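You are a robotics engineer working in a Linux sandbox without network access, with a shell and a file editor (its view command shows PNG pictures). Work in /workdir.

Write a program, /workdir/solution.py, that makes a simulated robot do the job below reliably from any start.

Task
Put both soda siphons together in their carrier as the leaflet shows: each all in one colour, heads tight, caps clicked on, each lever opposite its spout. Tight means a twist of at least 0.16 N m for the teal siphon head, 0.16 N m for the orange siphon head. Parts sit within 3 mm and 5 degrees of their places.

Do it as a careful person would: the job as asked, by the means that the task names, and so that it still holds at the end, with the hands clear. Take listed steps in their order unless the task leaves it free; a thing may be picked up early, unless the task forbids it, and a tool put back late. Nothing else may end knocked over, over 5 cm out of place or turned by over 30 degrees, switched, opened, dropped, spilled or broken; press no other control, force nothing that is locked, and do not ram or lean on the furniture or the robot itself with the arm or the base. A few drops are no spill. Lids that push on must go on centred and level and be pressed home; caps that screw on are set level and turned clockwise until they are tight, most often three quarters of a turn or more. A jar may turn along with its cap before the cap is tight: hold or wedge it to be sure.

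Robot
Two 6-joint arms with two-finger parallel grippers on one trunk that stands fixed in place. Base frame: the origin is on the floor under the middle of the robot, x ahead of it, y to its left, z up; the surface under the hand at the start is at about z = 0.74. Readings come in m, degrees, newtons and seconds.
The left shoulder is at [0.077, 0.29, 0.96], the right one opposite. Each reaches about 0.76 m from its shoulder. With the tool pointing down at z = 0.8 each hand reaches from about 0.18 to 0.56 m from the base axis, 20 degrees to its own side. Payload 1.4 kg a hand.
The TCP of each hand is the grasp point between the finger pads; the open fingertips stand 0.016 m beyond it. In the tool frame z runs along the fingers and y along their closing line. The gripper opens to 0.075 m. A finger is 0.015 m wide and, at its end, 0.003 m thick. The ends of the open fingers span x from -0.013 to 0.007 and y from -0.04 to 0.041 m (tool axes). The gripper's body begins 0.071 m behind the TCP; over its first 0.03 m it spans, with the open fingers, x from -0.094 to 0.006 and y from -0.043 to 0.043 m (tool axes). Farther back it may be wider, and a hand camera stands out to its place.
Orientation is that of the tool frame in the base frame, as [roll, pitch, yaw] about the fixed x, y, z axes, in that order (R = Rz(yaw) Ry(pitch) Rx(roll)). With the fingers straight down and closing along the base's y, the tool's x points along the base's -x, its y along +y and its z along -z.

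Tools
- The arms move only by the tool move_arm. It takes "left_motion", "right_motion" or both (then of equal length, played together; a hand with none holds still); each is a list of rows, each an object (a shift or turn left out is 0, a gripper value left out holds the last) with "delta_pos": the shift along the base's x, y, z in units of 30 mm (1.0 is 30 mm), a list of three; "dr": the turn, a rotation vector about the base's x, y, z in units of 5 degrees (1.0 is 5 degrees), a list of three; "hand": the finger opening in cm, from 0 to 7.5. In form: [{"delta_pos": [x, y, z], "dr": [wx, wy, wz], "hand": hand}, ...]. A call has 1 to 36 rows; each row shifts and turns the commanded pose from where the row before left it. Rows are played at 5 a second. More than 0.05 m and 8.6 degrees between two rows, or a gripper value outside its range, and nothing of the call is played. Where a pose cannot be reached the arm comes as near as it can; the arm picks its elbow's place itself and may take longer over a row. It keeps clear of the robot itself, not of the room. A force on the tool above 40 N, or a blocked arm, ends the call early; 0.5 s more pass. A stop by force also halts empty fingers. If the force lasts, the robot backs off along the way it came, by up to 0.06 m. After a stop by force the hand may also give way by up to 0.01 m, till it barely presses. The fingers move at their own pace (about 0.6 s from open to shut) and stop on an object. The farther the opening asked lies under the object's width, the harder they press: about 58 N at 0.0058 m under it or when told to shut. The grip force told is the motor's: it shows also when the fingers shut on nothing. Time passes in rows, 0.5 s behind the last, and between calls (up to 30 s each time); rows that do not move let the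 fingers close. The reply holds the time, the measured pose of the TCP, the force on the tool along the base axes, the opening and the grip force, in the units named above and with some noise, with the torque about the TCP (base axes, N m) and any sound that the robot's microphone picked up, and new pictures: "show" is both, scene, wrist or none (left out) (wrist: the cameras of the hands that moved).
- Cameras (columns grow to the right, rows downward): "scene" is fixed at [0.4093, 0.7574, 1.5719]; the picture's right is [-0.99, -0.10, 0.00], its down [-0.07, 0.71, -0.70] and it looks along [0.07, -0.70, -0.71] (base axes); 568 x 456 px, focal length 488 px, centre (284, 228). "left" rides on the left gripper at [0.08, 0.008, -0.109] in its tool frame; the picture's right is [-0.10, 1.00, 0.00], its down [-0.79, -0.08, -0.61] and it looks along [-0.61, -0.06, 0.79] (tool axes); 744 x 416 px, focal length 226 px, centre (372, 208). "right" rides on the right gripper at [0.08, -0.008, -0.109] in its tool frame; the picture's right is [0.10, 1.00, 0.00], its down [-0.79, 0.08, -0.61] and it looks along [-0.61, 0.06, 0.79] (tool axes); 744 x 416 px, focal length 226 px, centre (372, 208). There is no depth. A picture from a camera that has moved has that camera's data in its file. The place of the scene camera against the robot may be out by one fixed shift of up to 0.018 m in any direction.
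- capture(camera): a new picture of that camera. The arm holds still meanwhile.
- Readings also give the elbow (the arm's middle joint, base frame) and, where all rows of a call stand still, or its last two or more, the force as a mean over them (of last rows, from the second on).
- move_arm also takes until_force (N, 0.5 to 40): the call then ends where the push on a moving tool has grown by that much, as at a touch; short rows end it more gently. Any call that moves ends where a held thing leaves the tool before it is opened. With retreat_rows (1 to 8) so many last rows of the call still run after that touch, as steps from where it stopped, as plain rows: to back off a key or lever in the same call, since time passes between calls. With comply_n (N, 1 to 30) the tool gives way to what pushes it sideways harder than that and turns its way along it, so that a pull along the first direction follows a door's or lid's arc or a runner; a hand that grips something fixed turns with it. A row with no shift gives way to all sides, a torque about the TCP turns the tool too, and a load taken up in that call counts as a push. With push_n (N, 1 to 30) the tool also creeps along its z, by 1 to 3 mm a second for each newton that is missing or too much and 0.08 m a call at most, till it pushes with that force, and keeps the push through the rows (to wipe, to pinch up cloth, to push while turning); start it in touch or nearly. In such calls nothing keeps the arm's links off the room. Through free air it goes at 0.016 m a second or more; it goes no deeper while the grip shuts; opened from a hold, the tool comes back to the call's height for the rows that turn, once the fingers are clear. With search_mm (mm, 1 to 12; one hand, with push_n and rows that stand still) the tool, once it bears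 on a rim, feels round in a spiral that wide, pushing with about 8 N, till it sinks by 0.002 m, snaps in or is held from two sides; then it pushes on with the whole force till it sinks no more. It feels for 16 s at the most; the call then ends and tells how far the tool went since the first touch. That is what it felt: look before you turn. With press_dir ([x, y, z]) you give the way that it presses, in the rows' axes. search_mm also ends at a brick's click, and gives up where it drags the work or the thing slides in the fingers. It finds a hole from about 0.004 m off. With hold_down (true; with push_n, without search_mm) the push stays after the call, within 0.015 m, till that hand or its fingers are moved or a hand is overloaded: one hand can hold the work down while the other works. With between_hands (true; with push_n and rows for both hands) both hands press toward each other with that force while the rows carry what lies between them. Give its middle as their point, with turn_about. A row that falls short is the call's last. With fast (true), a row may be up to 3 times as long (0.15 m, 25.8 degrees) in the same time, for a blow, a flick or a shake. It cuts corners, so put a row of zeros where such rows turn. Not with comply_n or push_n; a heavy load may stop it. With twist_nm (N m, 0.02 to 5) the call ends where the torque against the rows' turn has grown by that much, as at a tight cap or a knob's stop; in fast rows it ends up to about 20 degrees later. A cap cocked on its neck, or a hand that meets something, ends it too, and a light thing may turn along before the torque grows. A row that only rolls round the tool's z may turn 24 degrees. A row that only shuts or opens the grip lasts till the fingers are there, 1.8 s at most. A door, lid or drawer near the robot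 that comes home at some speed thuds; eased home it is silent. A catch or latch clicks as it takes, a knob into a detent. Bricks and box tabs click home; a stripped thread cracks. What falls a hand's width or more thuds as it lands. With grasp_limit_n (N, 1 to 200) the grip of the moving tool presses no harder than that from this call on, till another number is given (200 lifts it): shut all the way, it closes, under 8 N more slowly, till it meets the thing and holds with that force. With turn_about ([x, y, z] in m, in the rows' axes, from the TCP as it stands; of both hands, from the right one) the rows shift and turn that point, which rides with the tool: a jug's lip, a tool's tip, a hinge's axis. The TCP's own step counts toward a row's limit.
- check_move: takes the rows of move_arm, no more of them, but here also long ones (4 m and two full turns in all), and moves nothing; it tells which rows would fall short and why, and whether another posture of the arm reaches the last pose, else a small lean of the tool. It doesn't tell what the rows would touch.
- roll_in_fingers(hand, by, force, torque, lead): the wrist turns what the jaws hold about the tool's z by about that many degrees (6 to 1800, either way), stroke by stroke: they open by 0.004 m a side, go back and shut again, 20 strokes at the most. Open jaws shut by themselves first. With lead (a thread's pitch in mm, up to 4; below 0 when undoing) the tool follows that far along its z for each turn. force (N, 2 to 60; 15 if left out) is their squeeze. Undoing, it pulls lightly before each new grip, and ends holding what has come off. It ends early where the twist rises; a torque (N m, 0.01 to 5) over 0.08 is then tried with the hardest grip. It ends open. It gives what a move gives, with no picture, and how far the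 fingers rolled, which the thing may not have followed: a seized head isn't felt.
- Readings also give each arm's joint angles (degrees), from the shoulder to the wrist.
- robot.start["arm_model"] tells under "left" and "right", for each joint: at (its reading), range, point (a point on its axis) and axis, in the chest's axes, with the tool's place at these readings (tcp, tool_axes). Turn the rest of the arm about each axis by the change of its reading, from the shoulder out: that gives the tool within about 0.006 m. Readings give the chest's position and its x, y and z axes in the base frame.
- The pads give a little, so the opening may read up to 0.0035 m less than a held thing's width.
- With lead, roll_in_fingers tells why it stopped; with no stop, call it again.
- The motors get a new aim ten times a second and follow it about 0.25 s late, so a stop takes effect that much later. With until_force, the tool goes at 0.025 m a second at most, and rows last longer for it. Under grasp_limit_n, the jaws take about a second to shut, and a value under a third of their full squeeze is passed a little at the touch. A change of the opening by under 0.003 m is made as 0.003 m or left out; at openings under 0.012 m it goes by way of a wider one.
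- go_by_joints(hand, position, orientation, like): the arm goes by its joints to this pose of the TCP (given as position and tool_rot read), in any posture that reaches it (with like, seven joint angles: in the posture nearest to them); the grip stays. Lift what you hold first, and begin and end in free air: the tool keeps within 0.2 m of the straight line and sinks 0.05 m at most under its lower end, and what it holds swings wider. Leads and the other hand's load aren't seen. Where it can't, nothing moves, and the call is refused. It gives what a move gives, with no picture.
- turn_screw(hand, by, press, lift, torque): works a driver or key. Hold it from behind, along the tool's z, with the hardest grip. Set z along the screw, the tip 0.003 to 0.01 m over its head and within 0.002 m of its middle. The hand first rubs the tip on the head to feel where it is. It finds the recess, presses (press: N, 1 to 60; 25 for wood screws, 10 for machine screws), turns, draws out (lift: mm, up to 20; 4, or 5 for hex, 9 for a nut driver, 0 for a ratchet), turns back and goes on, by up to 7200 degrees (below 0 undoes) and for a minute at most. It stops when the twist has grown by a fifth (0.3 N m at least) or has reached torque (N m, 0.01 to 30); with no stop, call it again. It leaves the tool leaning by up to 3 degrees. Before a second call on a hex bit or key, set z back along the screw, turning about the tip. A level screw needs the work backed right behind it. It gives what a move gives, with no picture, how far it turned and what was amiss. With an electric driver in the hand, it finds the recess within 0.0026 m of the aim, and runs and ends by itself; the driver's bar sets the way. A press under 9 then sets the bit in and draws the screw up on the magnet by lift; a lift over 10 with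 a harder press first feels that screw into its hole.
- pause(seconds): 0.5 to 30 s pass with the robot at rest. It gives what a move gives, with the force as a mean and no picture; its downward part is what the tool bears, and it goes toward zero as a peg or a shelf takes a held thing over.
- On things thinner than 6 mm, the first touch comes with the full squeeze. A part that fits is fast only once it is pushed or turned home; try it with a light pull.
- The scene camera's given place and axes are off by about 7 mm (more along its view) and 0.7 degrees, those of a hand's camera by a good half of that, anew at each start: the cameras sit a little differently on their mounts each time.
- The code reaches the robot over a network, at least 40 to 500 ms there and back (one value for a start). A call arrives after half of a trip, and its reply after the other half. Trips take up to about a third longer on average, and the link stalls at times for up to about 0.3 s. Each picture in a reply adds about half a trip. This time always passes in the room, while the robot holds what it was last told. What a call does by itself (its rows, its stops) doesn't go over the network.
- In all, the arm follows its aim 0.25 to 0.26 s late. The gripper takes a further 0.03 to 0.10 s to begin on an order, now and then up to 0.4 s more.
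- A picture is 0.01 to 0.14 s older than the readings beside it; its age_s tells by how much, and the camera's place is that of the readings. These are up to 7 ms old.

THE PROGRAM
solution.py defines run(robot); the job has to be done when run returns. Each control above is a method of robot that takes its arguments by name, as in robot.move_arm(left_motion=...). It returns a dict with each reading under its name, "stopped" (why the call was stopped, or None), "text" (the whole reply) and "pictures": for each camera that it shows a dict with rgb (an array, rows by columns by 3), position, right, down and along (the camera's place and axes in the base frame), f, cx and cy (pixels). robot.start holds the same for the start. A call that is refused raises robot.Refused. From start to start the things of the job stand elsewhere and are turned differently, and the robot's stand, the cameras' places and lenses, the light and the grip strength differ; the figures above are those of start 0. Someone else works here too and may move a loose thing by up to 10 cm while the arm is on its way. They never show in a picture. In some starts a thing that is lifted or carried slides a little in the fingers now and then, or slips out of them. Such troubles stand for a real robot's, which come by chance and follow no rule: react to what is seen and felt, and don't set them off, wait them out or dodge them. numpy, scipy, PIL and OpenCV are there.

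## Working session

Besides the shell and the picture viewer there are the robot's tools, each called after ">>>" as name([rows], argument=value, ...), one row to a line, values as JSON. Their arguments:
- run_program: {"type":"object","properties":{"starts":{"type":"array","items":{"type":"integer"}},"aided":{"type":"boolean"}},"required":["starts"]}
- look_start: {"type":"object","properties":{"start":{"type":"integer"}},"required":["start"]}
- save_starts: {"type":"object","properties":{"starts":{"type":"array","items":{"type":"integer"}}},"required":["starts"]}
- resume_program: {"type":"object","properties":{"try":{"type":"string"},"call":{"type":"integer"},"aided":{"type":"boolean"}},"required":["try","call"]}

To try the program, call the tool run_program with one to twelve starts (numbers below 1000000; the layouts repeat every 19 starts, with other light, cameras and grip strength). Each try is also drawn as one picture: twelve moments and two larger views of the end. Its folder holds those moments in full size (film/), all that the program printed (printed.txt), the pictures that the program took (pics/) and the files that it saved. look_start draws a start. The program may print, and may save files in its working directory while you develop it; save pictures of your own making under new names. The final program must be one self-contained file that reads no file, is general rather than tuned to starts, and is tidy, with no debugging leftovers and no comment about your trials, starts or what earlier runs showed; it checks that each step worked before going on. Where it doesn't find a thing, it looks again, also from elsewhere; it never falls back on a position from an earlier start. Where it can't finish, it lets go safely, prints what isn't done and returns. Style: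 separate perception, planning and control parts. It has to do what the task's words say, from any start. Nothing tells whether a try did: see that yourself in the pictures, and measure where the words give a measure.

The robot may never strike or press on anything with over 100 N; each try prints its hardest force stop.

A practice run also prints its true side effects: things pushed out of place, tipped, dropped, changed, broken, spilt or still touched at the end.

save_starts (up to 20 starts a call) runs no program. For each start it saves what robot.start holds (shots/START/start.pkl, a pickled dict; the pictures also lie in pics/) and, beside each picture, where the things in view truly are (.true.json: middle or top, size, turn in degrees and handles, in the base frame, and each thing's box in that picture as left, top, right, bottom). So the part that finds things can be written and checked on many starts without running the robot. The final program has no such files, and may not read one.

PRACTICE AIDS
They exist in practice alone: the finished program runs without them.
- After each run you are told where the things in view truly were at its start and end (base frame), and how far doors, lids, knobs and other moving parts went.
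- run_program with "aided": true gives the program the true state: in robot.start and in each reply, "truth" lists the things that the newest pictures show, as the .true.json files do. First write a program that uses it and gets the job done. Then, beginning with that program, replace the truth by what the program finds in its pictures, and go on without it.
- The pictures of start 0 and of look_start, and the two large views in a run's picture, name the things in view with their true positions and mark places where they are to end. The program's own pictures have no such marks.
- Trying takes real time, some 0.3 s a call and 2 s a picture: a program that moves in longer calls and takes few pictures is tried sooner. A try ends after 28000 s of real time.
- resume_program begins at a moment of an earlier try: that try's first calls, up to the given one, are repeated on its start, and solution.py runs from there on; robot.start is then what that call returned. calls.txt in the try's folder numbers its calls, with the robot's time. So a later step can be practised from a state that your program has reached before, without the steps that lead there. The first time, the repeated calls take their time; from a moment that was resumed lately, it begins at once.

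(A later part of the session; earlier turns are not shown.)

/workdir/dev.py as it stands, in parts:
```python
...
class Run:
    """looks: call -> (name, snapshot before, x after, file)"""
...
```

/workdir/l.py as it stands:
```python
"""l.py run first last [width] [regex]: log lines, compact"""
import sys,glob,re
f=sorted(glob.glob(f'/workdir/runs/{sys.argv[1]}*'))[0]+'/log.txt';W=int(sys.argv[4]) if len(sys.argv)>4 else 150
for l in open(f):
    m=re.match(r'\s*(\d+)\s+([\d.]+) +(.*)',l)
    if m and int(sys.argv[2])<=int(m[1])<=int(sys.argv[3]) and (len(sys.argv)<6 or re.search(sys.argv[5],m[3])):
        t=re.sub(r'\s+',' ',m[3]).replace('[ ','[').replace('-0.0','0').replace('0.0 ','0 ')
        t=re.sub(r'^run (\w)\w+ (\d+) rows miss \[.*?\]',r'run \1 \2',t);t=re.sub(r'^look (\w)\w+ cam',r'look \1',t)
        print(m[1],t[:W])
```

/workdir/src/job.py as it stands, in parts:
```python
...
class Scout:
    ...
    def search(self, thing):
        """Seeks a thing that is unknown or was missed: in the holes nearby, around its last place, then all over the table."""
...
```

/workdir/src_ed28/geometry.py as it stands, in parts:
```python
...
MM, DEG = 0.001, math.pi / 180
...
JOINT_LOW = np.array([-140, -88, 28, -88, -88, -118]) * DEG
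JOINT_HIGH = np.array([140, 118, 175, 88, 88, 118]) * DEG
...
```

```bash
cd /workdir; grep -n "STEP\|SETBACK" runs/037_start383/log.txt | cut -c1-200; python3 l.py 037_start383 480 660 200 | cut -c1-220 | tail -150
```

```text
2:   0    0.0 STEP survey
86:  26   52.6 STEP clear_the_way
87:  26   52.6 STEP fit teal bottle
130:  61  117.9 STEP fit orange bottle
174:  98  176.3 STEP fit red seal
214: 132  229.2 STEP fit red seal
264: 184  302.5 STEP fit white tube
318: 234  377.7 STEP fit white tube
374: 281  443.7 STEP fit teal head
439: 349  572.5 STEP tighten teal head
536: 484  856.3 STEP face_front teal head
574: 519  925.3 STEP fit orange head
584: 538  984.5       SETBACK the orange head isn't where it was
585: 538  984.5 STEP fit orange head
608: 562 1021.5       SETBACK the orange head isn't where it was
609: 562 1021.5 STEP fit orange head
663: 595 1080.0       SETBACK the fingers missed the orange head
664: 595 1080.0 STEP fit orange head
740: 636 1186.5     SETBACK a move of the right hand was refused: it found no way there; nothing moved
741: 636 1186.5 STEP fit orange head
744: 638 1190.6     SETBACK a move of the right hand was refused: it found no way there; nothing moved
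745: 638 1190.6 STEP fit orange head
748: 640 1194.7     SETBACK a move of the right hand was refused: it found no way there; nothing moved
749: 640 1194.7 STEP fit orange head
752: 642 1198.8     SETBACK a move of the right hand was refused: it found no way there; nothing moved
753: 642 1198.8 STEP fit orange head
756: 644 1203.1     SETBACK a move of the right hand was refused: it found no way there; nothing moved
757: 644 1203.1 STEP leave
566 look l 0.2mm 0.01deg wcarrier:307/97 tbottle:192/99 obottle:119/99^1.3 bstand:166/98 thead:241/99 ohead:74/95 tcap:33/99 ocap:44/99 bpin:74/98
567 look r 0.0mm 0.00deg MISSED:orange head
567 find orange head ['0.56/90', '0.56/90', '0.52/90', '0.51/90', '0.50/90', '0.45/90', '0.44/90'] [0.8 -0.2 0.76]
567 trial 0.40 [0. 1. 0.]
567 trial 0.42 [0.26 0.97 0. ]
567 trial 0.38 [-0.26 0.97 0. ]
567 trial 0.40 [0.5 0.87 0. ]
567 trial 0.24 [0.26 -0.97 0. ]
567 trial 0.29 [0.26 -0.97 0. ]
567 trial 0.29 [-0. -1. 0.]
567 look_closer [0.79 -0.16 0.76] [0.33 0.94 0.01]
567 watch right
568 run r 19 [-1.7 0.4 -5.3 -0.3 0.6 0.2]
568 watching True from [-213.59 0.65 104.69]
569 look r 1.3mm 0.07deg wcarrier:164/99^1.6
569 watch right
570 run r 9 [0.8 -0.7 4.3 0.1 -0.5 0.2]
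570 watching True from [-304.41 -1.4 260.73]
571 look r 0.0mm 0.00deg 
571 find orange head ['0.63/90', '0.62/107', '0.62/90', '0.61/107', '0.61/107', '0.60/107', '0.59/90', '0.58/107', '0.57/90', '0.56/107', '0.55/90', '0.55/107', '0.53/107', '0.51/90', '0.48/107', '0.44/10
571 trial 0.39 [0. 1. 0.]
571 trial 0.67 [0.48 0.83 -0.29]
571 trial 0.36 [0.26 0.97 0. ]
571 trial 0.59 [0.25 0.92 -0.29]
571 trial 0.24 [0.48 -0.83 -0.29]
571 trial 0.49 [0.68 0.68 -0.29]
571 trial 0.38 [-0.26 0.97 0. ]
571 trial 0.21 [0.68 -0.68 -0.29]
571 trial 0.23 [0.26 -0.97 0. ]
571 trial 0.37 [0. 0.96 -0.29]
571 trial 0.44 [0.5 0.87 0. ]
571 trial 0.50 [0.83 0.48 -0.29]
571 trial 0.18 [0.25 -0.92 -0.29]
571 trial 0.37 [-0.5 0.87 0. ]
571 trial 0.20 [-0. -0.96 -0.29]
571 trial 0.21 [-0.25 -0.92 -0.29]
571 closer True [0.79 -0.16 0.76] [0.47 0.84 -0.28]
571 take_anyhow orange head
571 take orange head right lean 132 at [0.79 -0.19 0.77] q [12. 81. 45. -3. -1. 105.]
574 run r 25 [-4.0 3.7 -8.1 -0.2 1.0 0.3]
575 look r 1.1mm 0.05deg ohead:267/98^2.5
576 trim 1 calls [2.2 -3.4 8.8 0.5 -1.1 -0.1] -> [1.2 -0.6 7.0 0.4 -0.9 0.3] True
577 run r 3 [0.4 1.8 1.3 0 0 0.1]
578 look r 0.6mm 0.03deg ohead:245/99^1.1
587 trim 9 calls [0.2 -1.0 -12.7 0 -0.1 0.1] -> [-0.6 -0.1 -0.8 -0.9 -0.6 -1.0] True
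588 look r 1.0mm 0.07deg ohead:267/99^2.6
593 trim 5 calls [3.5 -0.7 -1.2 -0.8 -0.7 2.3] -> [0.4 0.2 -0.5 0.3 1.3 1.0] True
594 fingers (0, 7) 0.0
595 fingers (0, 20) 0.0
595 SETBACK the fingers missed the orange head
595 STEP fit orange head
595 recover 
597 fingers (np.float64(0.05376986395608076),) 53.8
598 run r 4 [-1.2 -0.3 -3.2 -0.1 0.3 0]
598 search orange head
599 look s 0.1mm 0.00deg wcarrier:235/96 tbottle:51/99 obottle:51/99 bstand:110/99 thead:105/99 tcap:54/99 ocap:34/99 bpin:39/99 bpin:45/99
600 look l 0.2mm 0.03deg wcarrier:301/98 tbottle:171/99 obottle:107/99 bstand:170/98 thead:241/99 tcap:30/99 ocap:44/99 bpin:74/98
601 look r 0.0mm 0.00deg 
601 find orange head ['0.54/90', '0.51/90', '0.48/107', '0.47/107', '0.47/90', '0.45/107', '0.44/107', '0.43/107', '0.42/90', '0.41/90', '0.40/90', '0.37/107', '0.35/107', '0.33/0'] [0.81 -0.18 0.76]
601 trial 0.57 [-0.5 0.87 0. ]
601 trial 0.53 [-0.71 0.71 0. ]
601 trial 0.28 [0.48 -0.83 -0.29]
601 trial 0.54 [-0.48 0.83 -0.29]
601 trial 0.30 [0.71 -0.71 0. ]
601 trial 0.32 [-0.68 0.68 -0.29]
601 trial 0.28 [-0.25 0.92 -0.29]
601 trial 0.23 [0.68 -0.68 -0.29]
601 trial 0.34 [0.5 -0.87 0. ]
601 trial 0.37 [0.71 -0.71 0. ]
601 trial 0.28 [0.87 -0.5 0. ]
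601 trial 0.31 [0. 0.96 -0.29]
601 trial 0.29 [0.92 -0.25 -0.29]
601 trial 0.16 [0. 0. 1.]
601 look_closer [0.79 -0.17 0.76] [-0.54 0.84 0.01]
601 watch right
602 run r 19 [-3.9 -0.7 -11.0 -0.3 1.3 0.0]
602 watching True from [-210.88 -45.4 100.43]
603 look r 0.8mm 0.11deg wcarrier:304/99^1.2
603 watch right
604 run r 8 [2.1 1.9 -0.2 0.3 -0.3 0.1]
604 watching True from [-296.18 -61.81 256.15]
605 look r 0.5mm 0.15deg wcarrier:394/99 tbottle:109/99 obottle:229/99 wtube:59/99 thead:262/99 rseal:34/99
605 find orange head ['0.61/90', '0.58/90', '0.55/90', '0.54/90', '0.54/107', '0.53/107', '0.51/107', '0.50/107', '0.50/107', '0.49/107', '0.49/107', '0.47/90', '0.45/107', '0.45/107', '0.45/90', '0.44/90
605 trial 0.58 [-0.5 0.87 0. ]
605 trial 0.57 [-0.71 0.71 0. ]
605 trial 0.23 [0.5 -0.87 0. ]
605 trial 0.61 [-0.26 0.97 0. ]
605 trial 0.61 [-0.48 0.83 -0.29]
605 trial 0.28 [-0.25 0.92 -0.29]
605 trial 0.25 [0.68 -0.68 -0.29]
605 trial 0.23 [0.83 -0.48 -0.29]
605 trial 0.31 [0. 0.96 -0.29]
605 trial 0.22 [0.48 -0.83 -0.29]
605 trial 0.31 [-0.68 0.68 -0.29]
605 trial 0.24 [0.87 -0.5 0. ]
605 trial 0.22 [0.25 0.92 -0.29]
605 trial 0.26 [0.92 -0.25 -0.29]
605 trial 0.20 [0.71 -0.71 0. ]
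605 trial 0.19 [0.5 -0.87 0. ]
605 closer True [0.79 -0.17 0.76] [-0.53 0.85 0.01]
605 take_anyhow orange head
605 take orange head right lean 74 at [0.81 -0.18 0.76] q [12. 80. 41. 0. 1. 35.]
608 run r 12 [-0.2 -0.3 -1.7 -0.2 0 0]
609 look r 2.0mm 0.25deg wcarrier:235/98^3.2 tbottle:48/76^3.5 obottle:52/99^3.1 ohead:237/95^1.2
609 trim 0 calls [1.4 0.7 4.2 0.4 -0.2 0.2] -> [1.4 0.7 4.2 0.4 -0.2 0.2] True
610 run r 3 [-2.3 0.3 -6.7 -0.4 0.7 0.1]
611 look r 0.3mm 0.16deg wcarrier:229/97 ohead:140/99
615 trim 4 calls [2.2 0.2 -5.6 0.3 -1.1 0] -> [0.2 -0.8 0.4 -0.1 0.4 -0.7] True
616 look r 1.2mm 0.20deg wcarrier:237/99^11.6 ohead:153/99^1.9
618 trim 2 calls [-0.2 -1.1 1.5 0 0.4 -3.5] -> [0 0 0.7 -1.1 0.3 -2.0] True
619 fingers (0, 7) 7.4
620 fingers (0, 20) 7.4
620 draw_in 
621 run r 5 [-1.8 -0.8 -6.7 -0.1 0.5 0.1]
622 run r 5 [-1.9 0.5 -4.9 -0.1 0.6 0.1]
623 look r 0.6mm 0.15deg wcarrier:312/99^6.5 obottle:79/99^4.2 ohead:114/99^2.4
623 set_down orange head right lean 80 at [0.28 -0.38 0.76] q [24. 28. 144. 15. -55. -69.]
627 run r 40 [0.6 0.6 -0.3 0.3 0.1 0]
628 look r 1.1mm 0.25deg bstand:60/99^2.1 ohead:119/98 ocap:131/99^1.9
629 run r 4 [-1.0 0.4 -1.1 0.6 -0.3 -0.1]
630 look r 0.6mm 0.11deg bstand:138/99^1.0 ohead:119/99 ocap:98/99
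632 trim 2 calls [1.0 -0.4 -4.6 -0.7 0.6 0.5] -> [1.9 0.1 0.3 -0.5 -0.3 0.1] True
633 fingers (0.023,) 23.0
634 run r 5 [-3.1 -0.7 -1.9 -0.3 0.8 0.1]
635 look r 2.6mm 0.14deg bstand:54/99 ohead:247/93^6.1 ocap:128/99
635 take orange head right lean 60 at [0.28 -0.38 0.76] q [-1. 55. 93. 65. -8. 38.]
636 SETBACK a move of the right hand was refused: it found no way there; nothing moved
636 STEP fit orange head
636 recover 
637 take orange head right lean 60 at [0.28 -0.38 0.76] q [-1. 55. 93. 65. -8. 38.]
638 SETBACK a move of the right hand was refused: it found no way there; nothing moved
638 STEP fit orange head
638 recover 
639 take orange head right lean 60 at [0.28 -0.38 0.76] q [-1. 55. 93. 65. -8. 38.]
640 SETBACK a move of the right hand was refused: it found no way there; nothing moved
640 STEP fit orange head
640 recover 
641 take orange head right lean 60 at [0.28 -0.38 0.76] q [-1. 55. 93. 65. -8. 38.]
642 SETBACK a move of the right hand was refused: it found no way there; nothing moved
642 STEP fit orange head
642 recover 
643 take orange head right lean 60 at [0.28 -0.38 0.76] q [-1. 55. 93. 65. -8. 38.]
644 SETBACK a move of the right hand was refused: it found no way there; nothing moved
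644 STEP leave
644 recover 
645 park left
646 run l 22 [0.1 0.8 -0.5 0.1 0.2 0]
646 park right
647 run r 21 [2.3 -0.1 -1.2 0.8 -0.1 -0.2]
647 END 09:31:51
```

```bash
cd /workdir && cat > t96.py <<'E'
exec(open('/workdir/dev.py').read())
r=Run('037_start383')
for c in (633,634,636,637):
    x=r.calls[c];print(c,x[2],{k:v for k,v in x[3].items() if 'motion' not in k});print(x[4]['text'][:1500]);print()
print(JOINT_LOW/DEG,JOINT_HIGH/DEG)
print(r.R[0][2]['arm_model']['right'])
E
python3 t96.py; python3 l.py 037_start383 518 566 220 | cut -c1-220; grep -c "refused" runs/03*/log.txt | grep -v ":0"
```

```text
633 move_arm {}
clock: 1181.6
left_position: [0.5426, 0.144, 0.9966]
left_tool_rot: [178.1, 33.6, 128.0]
left_wrist_force: [-0.5, -0.7, -0.1]
left_mean force: [0.24, 0.44, -0.21]
left_wrist_torque: [0.01, -0.02, 0.03]
left_finger_gap: 0.0474
left_finger_force: 0.0
left_joint angles: [14.6, 36.3, 0.0, 55.6, 59.2, 72.0, -32.2]
left_elbow: [0.2309, 0.255, 1.1731]
right_position: [0.2781, -0.3242, 0.7626]
right_tool_rot: [-143.0, 44.1, 156.1]
right_wrist_force: [0.6, 0.3, 0.4]
right_mean force: [0.6, -0.24, 0.1]
right_wrist_torque: [0.04, 0.0, 0.0]
right_finger_gap: 0.023
right_finger_force: 0.0
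right_joint angles: [24.4, 26.7, 0.0, 145.1, 16.1, 144.6, 67.7]
right_elbow: [0.1861, -0.243, 1.196]
right joints allow a turn about the tool's z of: [50.0, 0.0]
chest position: [0.0003, 0.0001, 0.9601]
chest axes: [[1.0, 0.0, 0.0], [0.0, 1.0, 0.0], [0.0, 0.0, 1.0]]

634 move_arm {}
clock: 1183.9
left_position: [0.5426, 0.144, 0.9966]
left_tool_rot: [178.1, 33.6, 128.0]
left_wrist_force: [-0.4, 0.5, 0.0]
left_wrist_torque: [0.0, -0.02, 0.0]
left_finger_gap: 0.0474
left_finger_force: 0.1
left_joint angles: [14.6, 36.3, 0.0, 55.6, 59.2, 72.0, -32.2]
left_elbow: [0.2309, 0.255, 1.1731]
right_position: [0.2753, -0.3254, 0.8023]
right_tool_rot: [-142.1, 43.5, 156.8]
right_wrist_force: [0.7, 0.7, -2.2]
right_wrist_torque: [-0.06, 0.04, 0.04]
right_finger_gap: 0.023
right_finger_force: 0.1
right_joint angles: [24.3, 16.7, 0.0, 144.2, 27.7, 144.6, 67.6]
right_elbow: [0.1471, -0.26, 1.2131]
right joints allow a turn about the tool's z of: [50.0, 0.0]
chest position: [0.0003, 0.0001, 0.9601]
chest axes: [[1.0, 0.0, 0.0], [0.0, 1.0, 0.0], [0.0, 0.0, 1.0]]

636 pause {'seconds': 0.5}
clock: 1186.5
left_position: [0.5425, 0.144, 0.9966]
left_tool_rot: [178.1, 33.6, 128.0]
left_wrist_force: [0.4, -0.1, 0.2]
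left_mean force: [0.0, 0.3, -0.44]
left_wrist_torque: [-0.03, 0.0, 0.0]
left_finger_gap: 0.0474
left_finger_force: 0.1
left_joint angles: [14.6, 36.3, 0.0, 55.6, 59.2, 72.0, -32.2]
left_elbow: [0.2309, 0.255, 1.1731]
right_position: [0.2753, -0.3254, 0.8023]
right_tool_rot: [-142.1, 43.5, 156.8]
right_wrist_force: [1.4, 0.4, -1.1]
right_mean force: [1.12, 0.73, -1.69]
right_wrist_torque: [0.0, 0.04, -0.01]
right_finger_gap: 0.023
right_finger_force: 0.1
right_joint angles: [24.4, 16.7, 0.0, 144.2, 27.7, 144.6, 67.6]
right_elbow: [0.1471, -0.26, 1.2131]
chest position: [0.0003, 0.0001, 0.9601]
chest axes: [[1.0, 0.0, 0.0], [0.0, 1.0, 0.0], [0.0, 0.0, 1.0]]

637 pause {'seconds': 1.5}
clock: 1188.9
left_position: [0.5425, 0.144, 0.9966]
left_tool_rot: [178.1, 33.6, 128.0]
left_wrist_force: [-0.6, 0.0, -0.3]
left_mean force: [0.18, 0.03, 0.07]
left_wrist_torque: [-0.01, -0.01, 0.0]
left_finger_gap: 0.0474
left_finger_force: 0.1
left_joint angles: [14.6, 36.3, 0.0, 55.6, 59.2, 72.0, -32.2]
left_elbow: [0.2309, 0.255, 1.1731]
right_position: [0.2754, -0.3253, 0.8023]
right_tool_rot: [-142.1, 43.5, 156.8]
right_wrist_force: [1.4, 2.4, -2.9]
right_mean force: [1.13, 0.84, -1.63]
right_wrist_torque: [-0.03, 0.03, -0.02]
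right_finger_gap: 0.023
right_finger_force: 0.1
right_joint angles: [24.4, 16.7, 0.0, 144.2, 27.7, 144.6, 67.6]
right_elbow: [0.1471, -0.26, 1.2131]
chest position: [0.0003, 0.0001, 0.9601]
chest axes: [[1.0, 0.0, 0.0], [0.0, 1.0, 0.0], [0.0, 0.0, 1.0]]

[-140.  -88.   28.  -88.  -88. -118.] [140. 118. 175.  88.  88. 118.]
{'at': [-19.8, 6.96, 0.0, 99.55, 74.62, 90.52, -19.3], 'range': [[-148.0, 173.0], [-88.0, 118.0], [0.0, 0.0], [2.0, 175.0], [-88.0, 88.0], [2.0, 178.0], [-118.0, 118.0]], 'point': [[0.06, -0.3, -0.0409], [0.0788, -0.3068, 0.0], [0.0788, -0.3068, 0.0], [0.1089, -0.3176, 0.2621], [0.346, -0.4029, 0.25], [0.3818, -0.4158, 0.1752], [0.3438, -0.4025, 0.1407]], 'axis': [[0.0, 0.0, 1.0], [0.3387, 0.9409, 0.0], [0.0, 0.0, 0.0], [0.3387, 0.9409, 0.0], [0.3387, 0.9409, 0.0], [-0.9407, 0.3386, 0.0197], [-0.0216, -0.0018, -0.9998]], 'slides': [False, False, False, False, False, False, False], 'tcp': [0.297, -0.4024, 0.0107], 'tool_axes': [[-0.9997, 0.0087, 0.0216], [0.0086, 1.0, -0.002], [-0.0216, -0.0018, -0.9998]]}
518 run l 17 [0.5 1.6 -0.8 0.2 -0.1 0.1]
518 watching True from [-96.34 109.67 121.38]
519 look l 1.3mm 0.14deg wcarrier:313/97^2.3 tbottle:192/99^2.1 obottle:116/99^2.2 bstand:168/98^1.7 thead:240/99^1.9 ohead:78/96^2.1 tcap:33/99^1.6 ocap:44/99^1.7 bpin:74/99^1.7
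519 RESPUN teal head -0.7 now -90.6 True []
519 STEP fit orange head
519 take_anyhow orange head
519 take orange head right lean 146 at [0.77 -0.2 0.76] q [4. 82. 37. 4. 28. 50.]
522 run r 31 [3.0 0.3 9.3 0 -1.1 0]
523 look r 1.3mm 0.15deg wcarrier:399/96^1.9 tbottle:57/97^2.9 obottle:221/97^1.9 ohead:312/98^2.1
523 trim 0 calls [-0.6 1.3 -1.7 0 0.2 -1.2] -> [-0.6 1.3 -1.7 0 0.2 -1.2] True
524 run r 4 [-2.6 0.2 -3.4 0.1 0.7 0]
525 look r 0.3mm 0.15deg wcarrier:416/97^1.4 obottle:99/99^1.2 ohead:250/98
537 trim 12 calls [2.2 0.4 -9.4 -0.2 -0.7 0.3] -> [-3.0 -1.3 -4.8 -0.5 -3.2 -0.1] False
538 look r 0.0mm 0.00deg MISSED:wood carrier MISSED:orange bottle MISSED:orange head
538 SETBACK the orange head isn't where it was
538 STEP fit orange head
538 recover 
539 search wood carrier
540 look s 0.2mm 0.01deg wcarrier:245/96 tbottle:51/99 obottle:48/99 bstand:111/99 thead:105/99 ohead:57/96^4.6 tcap:54/99 ocap:34/99 bpin:39/99 bpin:46/99
541 look l 0.5mm 0.04deg wcarrier:309/97 tbottle:187/99 obottle:116/99 bstand:166/98 thead:228/99 ohead:74/94 tcap:33/99 ocap:44/99 bpin:74/98
542 look r 1.2mm 0.19deg wcarrier:445/97^2.5 MISSED:orange bottle MISSED:orange head
542 search orange bottle
542 shows_in orange bottle in wood carrier
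542 watch right
542 watching False from [87.16 -328.43 -137. ]
542 watch left
542 watching False from [-140.85 235.76 134.49]
543 look s 0.1mm 0.00deg wcarrier:239/95 tbottle:51/99 obottle:48/99 bstand:112/99 thead:105/99 ohead:64/97 tcap:54/99 ocap:34/99 bpin:39/99 bpin:45/99
543 shows True
543 take_anyhow orange head
543 take orange head right lean 125 at [0.78 -0.2 0.76] q [2. 84. 36. 10. 12. -110.]
546 run r 32 [0.7 1.3 0.4 -0.2 0.1 0.1]
547 look r 0.4mm 0.03deg ohead:233/96^1.1
547 trim 0 calls [-0.7 -1.7 -1.4 0.4 0.1 2.1] -> [-0.7 -1.7 -1.4 0.4 0.1 2.1] True
548 run r 4 [-1.3 1.0 -12.3 0 0.5 0.0]
549 look r 0.6mm 0.07deg ohead:277/98^5.2
561 trim 12 calls [8.1 -2.9 0.8 0 -0.6 3.5] -> [0.8 -0.4 0.2 1.9 2.9 5.0] False
562 look r 0.0mm 0.00deg MISSED:orange head
562 SETBACK the orange head isn't where it was
562 STEP fit orange head
562 recover 
564 run r 5 [-4.4 -0.5 -14.2 -0.1 1.8 0]
564 search orange head
565 look s 0.2mm 0.01deg wcarrier:242/96 tbottle:51/99 obottle:47/99 bstand:112/99 thead:105/99 ohead:50/95^1.5 tcap:54/99 ocap:34/99 bpin:39/99 bpin:45/99
566 look l 0.2mm 0.01deg wcarrier:307/97 tbottle:192/99 obottle:119/99^1.3 bstand:166/98 thead:241/99 ohead:74/95 tcap:33/99 ocap:44/99 bpin:74/98
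runs/037_start383/log.txt:5
```

```bash
cd /workdir && cat v.py | head -40; python3 v.py 037_start383 0.6 3 523 525 538 540 547 549 562 565 567
```

```text
"""v.py run scale cols call[b] ...   whole pictures;  v.py run z:thing[:i]:radius_mm[:dz] cols call..  zoom"""
exec(open('/workdir/dev.py').read())
r=Run(sys.argv[1]);ims=[]
for c in sys.argv[4:]:
    v=r.at(int(c.rstrip('bn')),'b' not in c);m='n' not in c
    if sys.argv[2][0]=='z':
        _,name,i,rad,dz,size=(sys.argv[2].split(':')+['0','400'][len(sys.argv[2].split(':'))-4:])
        t=r.thing(name.replace('_',' '),int(i));ims.append(zoom(r.w,v,carry(t.T,t.shape.middle*[0,0,1]+[0,0,float(dz)*MM]),float(rad)*MM,int(size),f'{v.call} {v.name}',m))
    else: ims.append(show(r.w,v,float(sys.argv[2]),None,f'{v.call} {v.name}',m))
grid(ims,int(sys.argv[3]))
```

View /workdir/v/a.png

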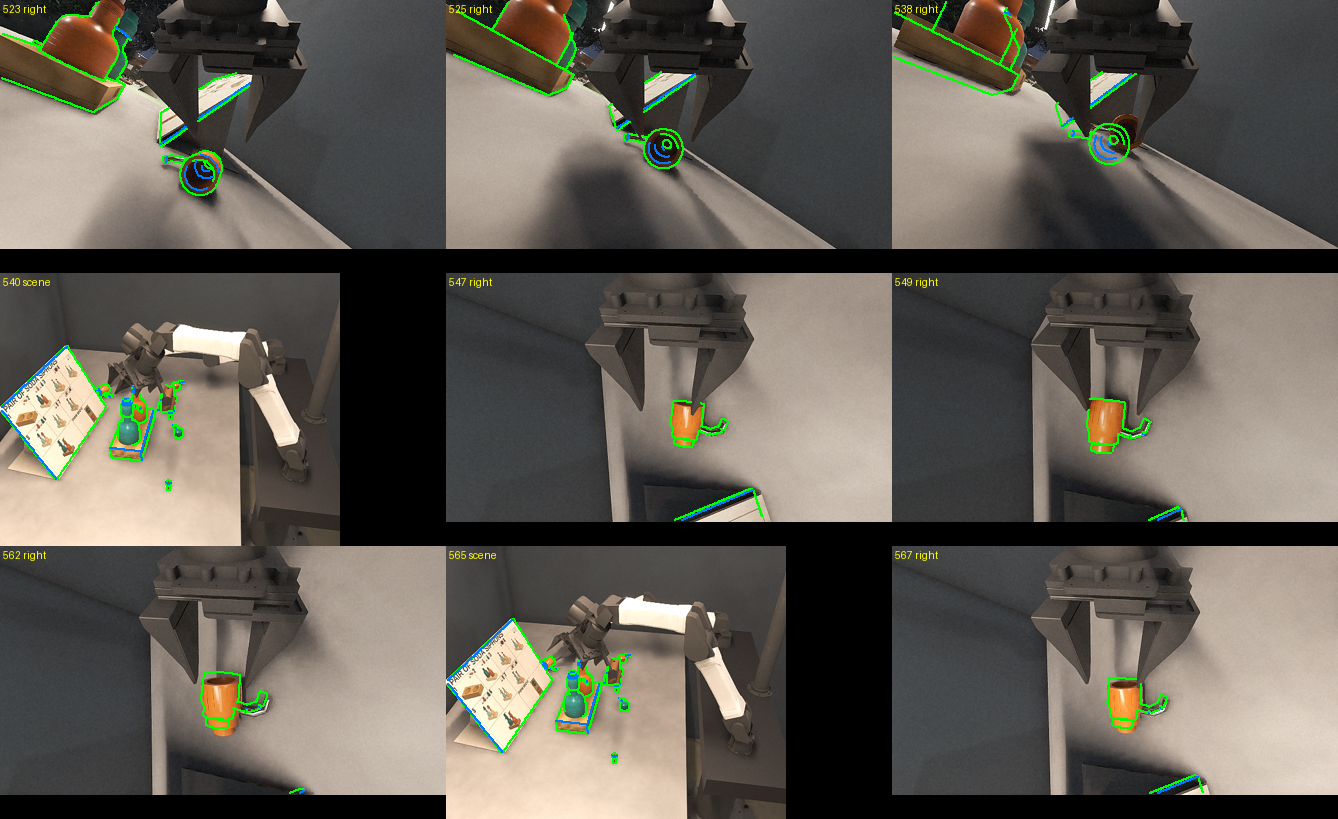

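```bash
cd /workdir && cat > t97.py <<'E'
import glob,re
for d in sorted(glob.glob('runs/03[0-7]_start*')):
    L=open(d+'/log.txt').read().split('\n')
    for i,l in enumerate(L):
        m=re.search(r' take (\w+ \w+) (\w+) lean (\d+) at \[(.*?)\] q \[(.*?)\]',l)
        if m:
            q=[float(x) for x in m.group(5).split()]
            mk='take_anyhow' in L[i-1]
            if q[2]<58 or mk:
                ind=len(l)-len(l[11:].lstrip())
                out='ok';trims=[]
                for l2 in L[i+1:]:
                    if 'SETBACK' in l2: out=l2[12:].strip()[:60];break
                    if len(l2)-len(l2[11:].lstrip())<=ind: break
                    if 'trim' in l2: trims.append(l2.split()[3]+l2.split()[-1][0])
                if out=='ok' and not any('fingers (0' in x for x in L[i:i+16]): out='not reached'
                print(d[5:],int(d.split('start')[1])%19,l.split()[0],m.group(1),'MK' if mk else '  ','lean',m.group(3),m.group(4),'elbow',q[2],trims,out)
E
python3 t97.py
```

```text
031_start41 3 26 orange head MK lean 145  0.77 -0.21  0.76 elbow 45.0 ['1T', '8T', '3T'] not reached
031_start46 8 24 orange head MK lean 53  0.65 -0.04  0.76 elbow 55.0 ['1T', '2T', '0T'] SETBACK the fingers missed the orange head
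031_start46 8 39 orange head MK lean 51  0.65 -0.04  0.76 elbow 50.0 [] SETBACK the orange head isn't where it was
031_start46 8 48 orange head MK lean 143  0.63 -0.01  0.76 elbow 59.0 ['1T', '2T', '2T'] not reached
031_start51 13 26 orange head MK lean 52  0.76 -0.19  0.76 elbow 43.0 ['1T', '2T', '0T'] SETBACK the fingers missed the orange head
031_start51 13 40 orange head MK lean 52  0.76 -0.19  0.76 elbow 44.0 [] SETBACK the orange head isn't where it was
031_start51 13 48 orange head MK lean 67  0.76 -0.21  0.76 elbow 53.0 ['0T', '12F', '6F'] not reached
031_start52 14 31 orange cap MK lean 59  0.75 -0.53  0.74 elbow 36.0 ['1T', '12F', '5T'] not reached
031_start54 16 29 orange cap MK lean 37  0.65 -0.18  0.74 elbow 53.0 ['1T', '1T', '0T'] ok
031_start56 18 26 teal head MK lean 38  0.66 -0.57  0.76 elbow 42.0 ['1T', '2T', '0T'] ok
031_start56 18 61 brass pin MK lean 46  0.74 -0.16  0.74 elbow 37.0 ['3T', '5T', '0T'] not reached
032_start22 3 26 orange head MK lean 145  0.78 -0.2   0.76 elbow 42.0 ['0T', '5T', '1T'] ok
032_start32 13 26 orange head MK lean 52  0.77 -0.18  0.76 elbow 43.0 ['0T', '1T', '0T'] SETBACK stopped in row 8 (right hand): the held thing left t
032_start32 13 43 orange head MK lean 68  0.78 -0.17  0.74 elbow 36.0 ['0T', '6T', '0T'] ok
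032_start46 8 24 orange head MK lean 49  0.65 -0.04  0.76 elbow 46.0 ['2T', '7T', '6F'] not reached
032_start46 8 47 orange head MK lean 50  0.65 -0.04  0.76 elbow 49.0 ['0T', '11T', '2T'] not reached
032_start60 3 26 orange head MK lean 143  0.78 -0.21  0.76 elbow 41.0 ['0T', '12F'] SETBACK the orange head isn't where it was
032_start60 3 50 orange head MK lean 144  0.77 -0.21  0.76 elbow 44.0 ['1T', '5T', '0T'] ok
032_start71 14 31 orange cap MK lean 58  0.75 -0.53  0.74 elbow 36.0 ['0T', '9T', '0T'] SETBACK stopped in row 7 (right hand): the held thing left t
032_start71 14 63 orange cap MK lean 59  0.75 -0.53  0.74 elbow 35.0 ['0T', '5T', '0T'] SETBACK stopped in row 8 (right hand): the held thing left t
032_start71 14 92 orange cap MK lean 55  0.74 -0.53  0.74 elbow 36.0 ['0T', '5T', '2T'] not reached
033_start109 14 882 orange cap MK lean 58  0.76 -0.52  0.74 elbow 35.0 ['0T', '9T', '4T'] SETBACK stopped in row 1 (right hand): the held thing left t
033_start109 14 915 orange cap MK lean 66  0.78 -0.53  0.74 elbow 44.0 ['0T', '6T', '0T'] SETBACK the fingers missed the orange cap
033_start109 14 940 orange cap MK lean 66  0.78 -0.53  0.74 elbow 36.0 ['0T', '7T', '6F'] not reached
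033_start109 14 967 orange cap MK lean 66  0.79 -0.54  0.74 elbow 33.0 ['0T', '12F', '6F'] SETBACK the fingers missed the orange cap
033_start109 14 1036 orange cap MK lean 67  0.78 -0.55  0.74 elbow 35.0 [] not reached
033_start68 11 104 red seal    lean 30 0.42 0.16 0.74 elbow 57.0 ['1T', '4T', '2T'] ok
033_start72 15 528 orange head    lean 120  0.58 -0.38  0.76 elbow 41.0 ['1T', '4T', '5T'] ok
034_start193 3 465 orange head MK lean 146  0.78 -0.2   0.76 elbow 39.0 ['0T', '3T', '3T'] ok
034_start195 5 855 teal cap    lean 30  0.63 -0.14  0.74 elbow 39.0 ['0T', '2T', '1T'] ok
034_start198 8 261 teal head    lean 90  0.47 -0.24  0.76 elbow 50.0 ['0T', '2T', '0T'] ok
034_start198 8 443 orange head MK lean 140  0.65 -0.04  0.76 elbow 52.0 ['0T', '4T', '1T'] ok
034_start200 10 156 red seal    lean 45 0.45 0.22 0.74 elbow 53.0 ['1T', '1T', '1T'] ok
034_start200 10 273 teal head    lean 38  0.78 -0.32  0.76 elbow 46.0 ['1T', '2T', '0T'] ok
034_start202 12 1012 orange cap    lean 15  0.48 -0.01  0.74 elbow 54.0 ['0T', '3T', '0T'] ok
034_start203 13 131 red seal MK lean 54 0.76 0.23 0.74 elbow 37.0 ['0T', '12F', '6F'] ok
034_start203 13 530 orange head    lean 52  0.77 -0.18  0.76 elbow 43.0 ['0T', '6T', '3T'] ok
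034_start203 13 898 orange cap    lean 30  0.65 -0.39  0.74 elbow 50.0 ['1T', '4T', '1T'] ok
034_start204 14 890 orange cap MK lean 55  0.75 -0.52  0.74 elbow 32.0 ['0T', '12F', '6F'] SETBACK the fingers missed the orange cap
034_start204 14 967 orange cap MK lean 53  0.76 -0.53  0.74 elbow 40.0 ['0T', '5T', '1T'] SETBACK the fingers missed the orange cap
034_start206 16 531 orange head    lean 90  0.62 -0.31  0.76 elbow 48.0 ['0T', '5T', '0T'] ok
034_start208 18 26 brass pin MK lean 47  0.71 -0.13  0.74 elbow 37.0 ['5F', '12T', '0T'] ok
034_start208 18 237 red seal MK lean 8  0.47 -0.23  0.74 elbow 79.0 ['0T', '2T', '0T'] ok
035_start223 14 78 orange cap    lean 128  0.67 -0.5   0.77 elbow 48.0 ['3T'] SETBACK stopped in row 4 (right hand): the force on the tool
035_start227 18 267 brass pin    lean 119  0.7  -0.22  0.75 elbow 35.0 ['2T', '12F', '1T'] ok
035_start242 14 79 orange cap    lean 128  0.68 -0.51  0.77 elbow 55.0 ['0T', '4T', '0T'] ok
035_start261 14 69 orange cap    lean 142  0.67 -0.49  0.76 elbow 50.0 [] SETBACK the orange cap isn't where it was
035_start280 14 83 orange cap    lean 52  0.69 -0.5   0.74 elbow 52.0 ['3T'] SETBACK stopped in row 2 (right hand): the force on the tool
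035_start299 14 70 orange cap    lean 52  0.68 -0.49  0.74 elbow 57.0 ['0T', '2T'] ok
035_start318 14 69 orange cap    lean 45  0.68 -0.49  0.74 elbow 52.0 ['5T', '6T', '1T'] ok
035_start356 14 85 orange cap    lean 52  0.68 -0.48  0.74 elbow 46.0 ['1T', '6T', '5T'] ok
036_start209 0 26 teal cap MK lean 38  0.64 -0.15  0.74 elbow 40.0 ['0T', '2T', '0T'] ok
036_start209 0 50 teal cap MK lean 165  0.55 -0.16  0.77 elbow 61.0 ['0T', '1T'] ok
036_start209 0 70 brass pin MK lean 7 0.45 0.04 0.74 elbow 70.0 ['0T', '1T'] ok
036_start209 0 92 brass pin MK lean 98 0.45 0.04 0.75 elbow 75.0 ['1T', '12F'] ok
036_start209 0 124 red seal MK lean 0 0.48 0.31 0.74 elbow 79.0 ['0T', '2T'] ok
036_start209 0 147 red seal MK lean 0 0.48 0.31 0.74 elbow 79.0 ['0T', '2T'] ok
036_start210 1 24 teal cap MK lean 8 0.48 0.13 0.74 elbow 75.0 ['0T', '1T'] ok
036_start210 1 54 teal cap MK lean 8 0.49 0.18 0.74 elbow 80.0 ['0T', '1T'] ok
036_start210 1 74 brass pin MK lean 0 0.51 0.24 0.74 elbow 81.0 ['0T', '4T'] ok
036_start210 1 99 brass pin MK lean 90 0.49 0.23 0.75 elbow 72.0 ['0T', '1T'] ok
036_start210 1 122 red seal MK lean 0 0.47 0.33 0.74 elbow 97.0 ['0T', '4T'] ok
036_start210 1 147 red seal MK lean 0 0.46 0.33 0.74 elbow 98.0 ['0T', '2T'] ok
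036_start211 2 26 teal cap MK lean 0  0.34 -0.27  0.74 elbow 132.0 ['0T', '2T'] ok
036_start211 2 49 teal cap MK lean 180  0.28 -0.27  0.77 elbow 140.0 ['0T', '1T'] ok
036_start211 2 69 brass pin MK lean 7  0.56 -0.29  0.74 elbow 65.0 ['0T', '1T'] ok
036_start211 2 91 brass pin MK lean 83  0.47 -0.4   0.75 elbow 63.0 ['0T', '1T'] ok
036_start211 2 111 red seal MK lean 0  0.28 -0.05  0.74 elbow 119.0 ['0T', '2T'] SETBACK stopped in row 8 (right hand): the held thing left t
036_start211 2 132 red seal MK lean 90  0.28 -0.04  0.75 elbow 100.0 ['0T', '1T'] ok
036_start211 2 154 red seal MK lean 90  0.27 -0.04  0.75 elbow 102.0 ['0T', '1T'] ok
036_start213 4 30 teal cap MK lean 0  0.41 -0.03  0.74 elbow 59.0 ['0T', '2T', '0T'] ok
036_start213 4 54 teal cap MK lean 0  0.4  -0.04  0.74 elbow 68.0 ['0T', '2T'] ok
036_start213 4 76 brass pin MK lean 7  0.29 -0.33  0.74 elbow 127.0 ['0T', '1T'] ok
036_start213 4 98 brass pin MK lean 83  0.29 -0.33  0.75 elbow 129.0 ['0T', '1T'] ok
036_start213 4 119 red seal MK lean 0 0.47 0.25 0.74 elbow 81.0 ['0T', '1T'] ok
036_start213 4 141 red seal MK lean 0 0.47 0.25 0.74 elbow 82.0 ['0T', '4T'] ok
036_start214 5 26 teal cap MK lean 30  0.64 -0.15  0.74 elbow 40.0 ['1T', '11T', '1T'] ok
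036_start214 5 61 teal cap MK lean 128  0.7  -0.11  0.77 elbow 47.0 ['1T', '5T', '6F'] ok
036_start214 5 93 brass pin MK lean 8  0.53 -0.27  0.74 elbow 57.0 ['1T', '3T', '0T'] ok
036_start214 5 119 brass pin MK lean 78  0.53 -0.27  0.75 elbow 63.0 ['0T', '1T', '0T'] ok
036_start214 5 141 red seal MK lean 0 0.5  0.24 0.74 elbow 77.0 ['0T', '1T'] ok
036_start214 5 163 red seal MK lean 0 0.5  0.24 0.74 elbow 77.0 ['0T', '1T'] ok
036_start215 6 173 teal cap MK lean 8  0.51 -0.31  0.74 elbow 75.0 ['0T', '1T'] ok
036_start215 6 195 teal cap MK lean 8  0.52 -0.33  0.74 elbow 72.0 ['0T', '2T'] ok
036_start215 6 217 brass pin MK lean 7  0.35 -0.17  0.74 elbow 102.0 ['0T', '3T'] ok
036_start215 6 241 brass pin MK lean 98  0.35 -0.17  0.75 elbow 120.0 ['0T', '1T'] ok
036_start215 6 261 red seal MK lean 0 0.32 0.07 0.74 elbow 114.0 ['0T', '3T'] ok
036_start215 6 285 red seal MK lean 0 0.32 0.07 0.74 elbow 112.0 ['1T', '1T'] ok
036_start216 7 26 teal cap MK lean 30  0.63 -0.37  0.74 elbow 65.0 ['0T', '4T'] ok
036_start216 7 52 teal cap MK lean 157  0.56 -0.35  0.77 elbow 69.0 ['0T', '1T'] ok
036_start216 7 72 brass pin MK lean 0 0.51 0.16 0.74 elbow 67.0 ['0T', '1T'] ok
036_start216 7 95 brass pin MK lean 82 0.5  0.16 0.75 elbow 75.0 ['1T', '3T'] ok
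036_start216 7 120 red seal MK lean 0 0.47 0.11 0.74 elbow 76.0 ['0T', '1T'] ok
036_start216 7 142 red seal MK lean 0 0.47 0.11 0.74 elbow 68.0 ['0T', '1T'] ok
036_start218 9 26 teal cap MK lean 8  0.42 -0.05  0.74 elbow 80.0 ['0T', '3T'] ok
036_start218 9 50 teal cap MK lean 180  0.34 -0.08  0.77 elbow 100.0 ['0T', '3T'] ok
036_start218 9 72 brass pin MK lean 15  0.56 -0.14  0.74 elbow 55.0 ['0T', '2T', '0T'] ok
036_start218 9 96 brass pin MK lean 67  0.58 -0.14  0.75 elbow 56.0 ['0T', '3T', '1T'] ok
036_start218 9 120 red seal MK lean 0 0.49 0.17 0.74 elbow 71.0 [] SETBACK the red seal isn't where it was
036_start218 9 133 red seal MK lean 0 0.45 0.13 0.74 elbow 90.0 ['0T', '2T'] ok
036_start218 9 156 red seal MK lean 0 0.45 0.13 0.74 elbow 91.0 ['0T', '1T'] ok
036_start223 14 75 orange cap MK lean 52  0.68 -0.49  0.74 elbow 58.0 ['0T', '3T'] ok
036_start223 14 98 white tube MK lean 83  0.3  -0.22  0.74 elbow 110.0 ['0T', '3T'] ok
036_start242 14 73 orange cap MK lean 52  0.68 -0.49  0.74 elbow 56.0 ['1T', '2T'] ok
036_start242 14 96 white tube MK lean 90  0.35 -0.22  0.74 elbow 105.0 ['1T', '4T'] ok
036_start261 14 77 orange cap MK lean 52  0.68 -0.49  0.74 elbow 45.0 ['0T', '4T', '1T'] ok
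036_start261 14 107 white tube MK lean 90  0.3  -0.22  0.74 elbow 117.0 ['1T', '1T'] ok
036_start280 14 82 orange cap MK lean 52  0.7  -0.49  0.74 elbow 63.0 ['1T', '1T'] ok
036_start280 14 104 white tube MK lean 90  0.3  -0.22  0.74 elbow 116.0 ['0T', '3T'] ok
037_start380 0 281 teal head    lean 113  0.6  -0.27  0.76 elbow 50.0 ['0T', '2T', '0T'] ok
037_start380 0 492 orange head    lean 120  0.66 -0.33  0.76 elbow 45.0 ['1T', '3T', '0T'] ok
037_start380 0 802 teal cap    lean 52  0.63 -0.16  0.74 elbow 46.0 ['0T', '4T', '1T'] ok
037_start380 0 897 orange cap    lean 15  0.56 -0.36  0.74 elbow 56.0 ['0T', '3T', '2T'] ok
037_start383 3 519 orange head MK lean 146  0.77 -0.2   0.76 elbow 37.0 ['0T', '12F'] SETBACK the orange head isn't where it was
037_start383 3 543 orange head MK lean 125  0.78 -0.2   0.76 elbow 36.0 ['0T', '12F'] SETBACK the orange head isn't where it was
037_start383 3 571 orange head MK lean 132  0.79 -0.19  0.77 elbow 45.0 ['1T', '9T', '5T'] SETBACK the fingers missed the orange head
037_start383 3 605 orange head MK lean 74  0.81 -0.18  0.76 elbow 41.0 ['0T', '4T', '2T'] ok
037_start386 6 510 orange head    lean 90  0.44 -0.55  0.76 elbow 57.0 ['0T', '6T', '2T'] ok
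037_start388 8 267 teal head    lean 90  0.46 -0.23  0.76 elbow 48.0 ['1T', '3T', '0T'] ok
037_start388 8 508 orange head MK lean 113  0.65 -0.04  0.76 elbow 43.0 ['1T', '12F', '4T'] ok
037_start388 8 922 orange cap    lean 38  0.66 -0.14  0.74 elbow 52.0 ['0T', '5T', '5T'] ok
037_start391 11 104 red seal    lean 30 0.43 0.17 0.74 elbow 57.0 ['1T', '3T', '1T'] ok
037_start392 12 846 orange cap    lean 15  0.48 -0.01  0.74 elbow 54.0 ['0T', '2T', '1T'] ok
037_start393 13 477 orange head    lean 52  0.77 -0.18  0.76 elbow 45.0 ['0T', '12F', '6F'] ok
037_start393 13 822 orange cap    lean 30  0.64 -0.38  0.74 elbow 51.0 [] SETBACK the orange cap isn't where it was
037_start393 13 838 orange cap    lean 45  0.69 -0.3   0.74 elbow 51.0 ['0T', '3T', '1T'] ok
037_start395 15 501 orange head    lean 120  0.59 -0.38  0.76 elbow 39.0 ['0T', '2T', '1T'] ok
037_start396 16 48 teal bottle    lean 83 0.56 0.34 0.78 elbow 56.0 ['0T', '2T', '0T'] ok
037_start396 16 449 red seal MK lean 88 0.66 0.15 0.75 elbow 44.0 ['0T', '3T', '0T'] SETBACK the fingers missed the red seal
037_start398 18 26 brass pin MK lean 47  0.72 -0.12  0.74 elbow 39.0 ['4T', '12F', '4T'] ok
```

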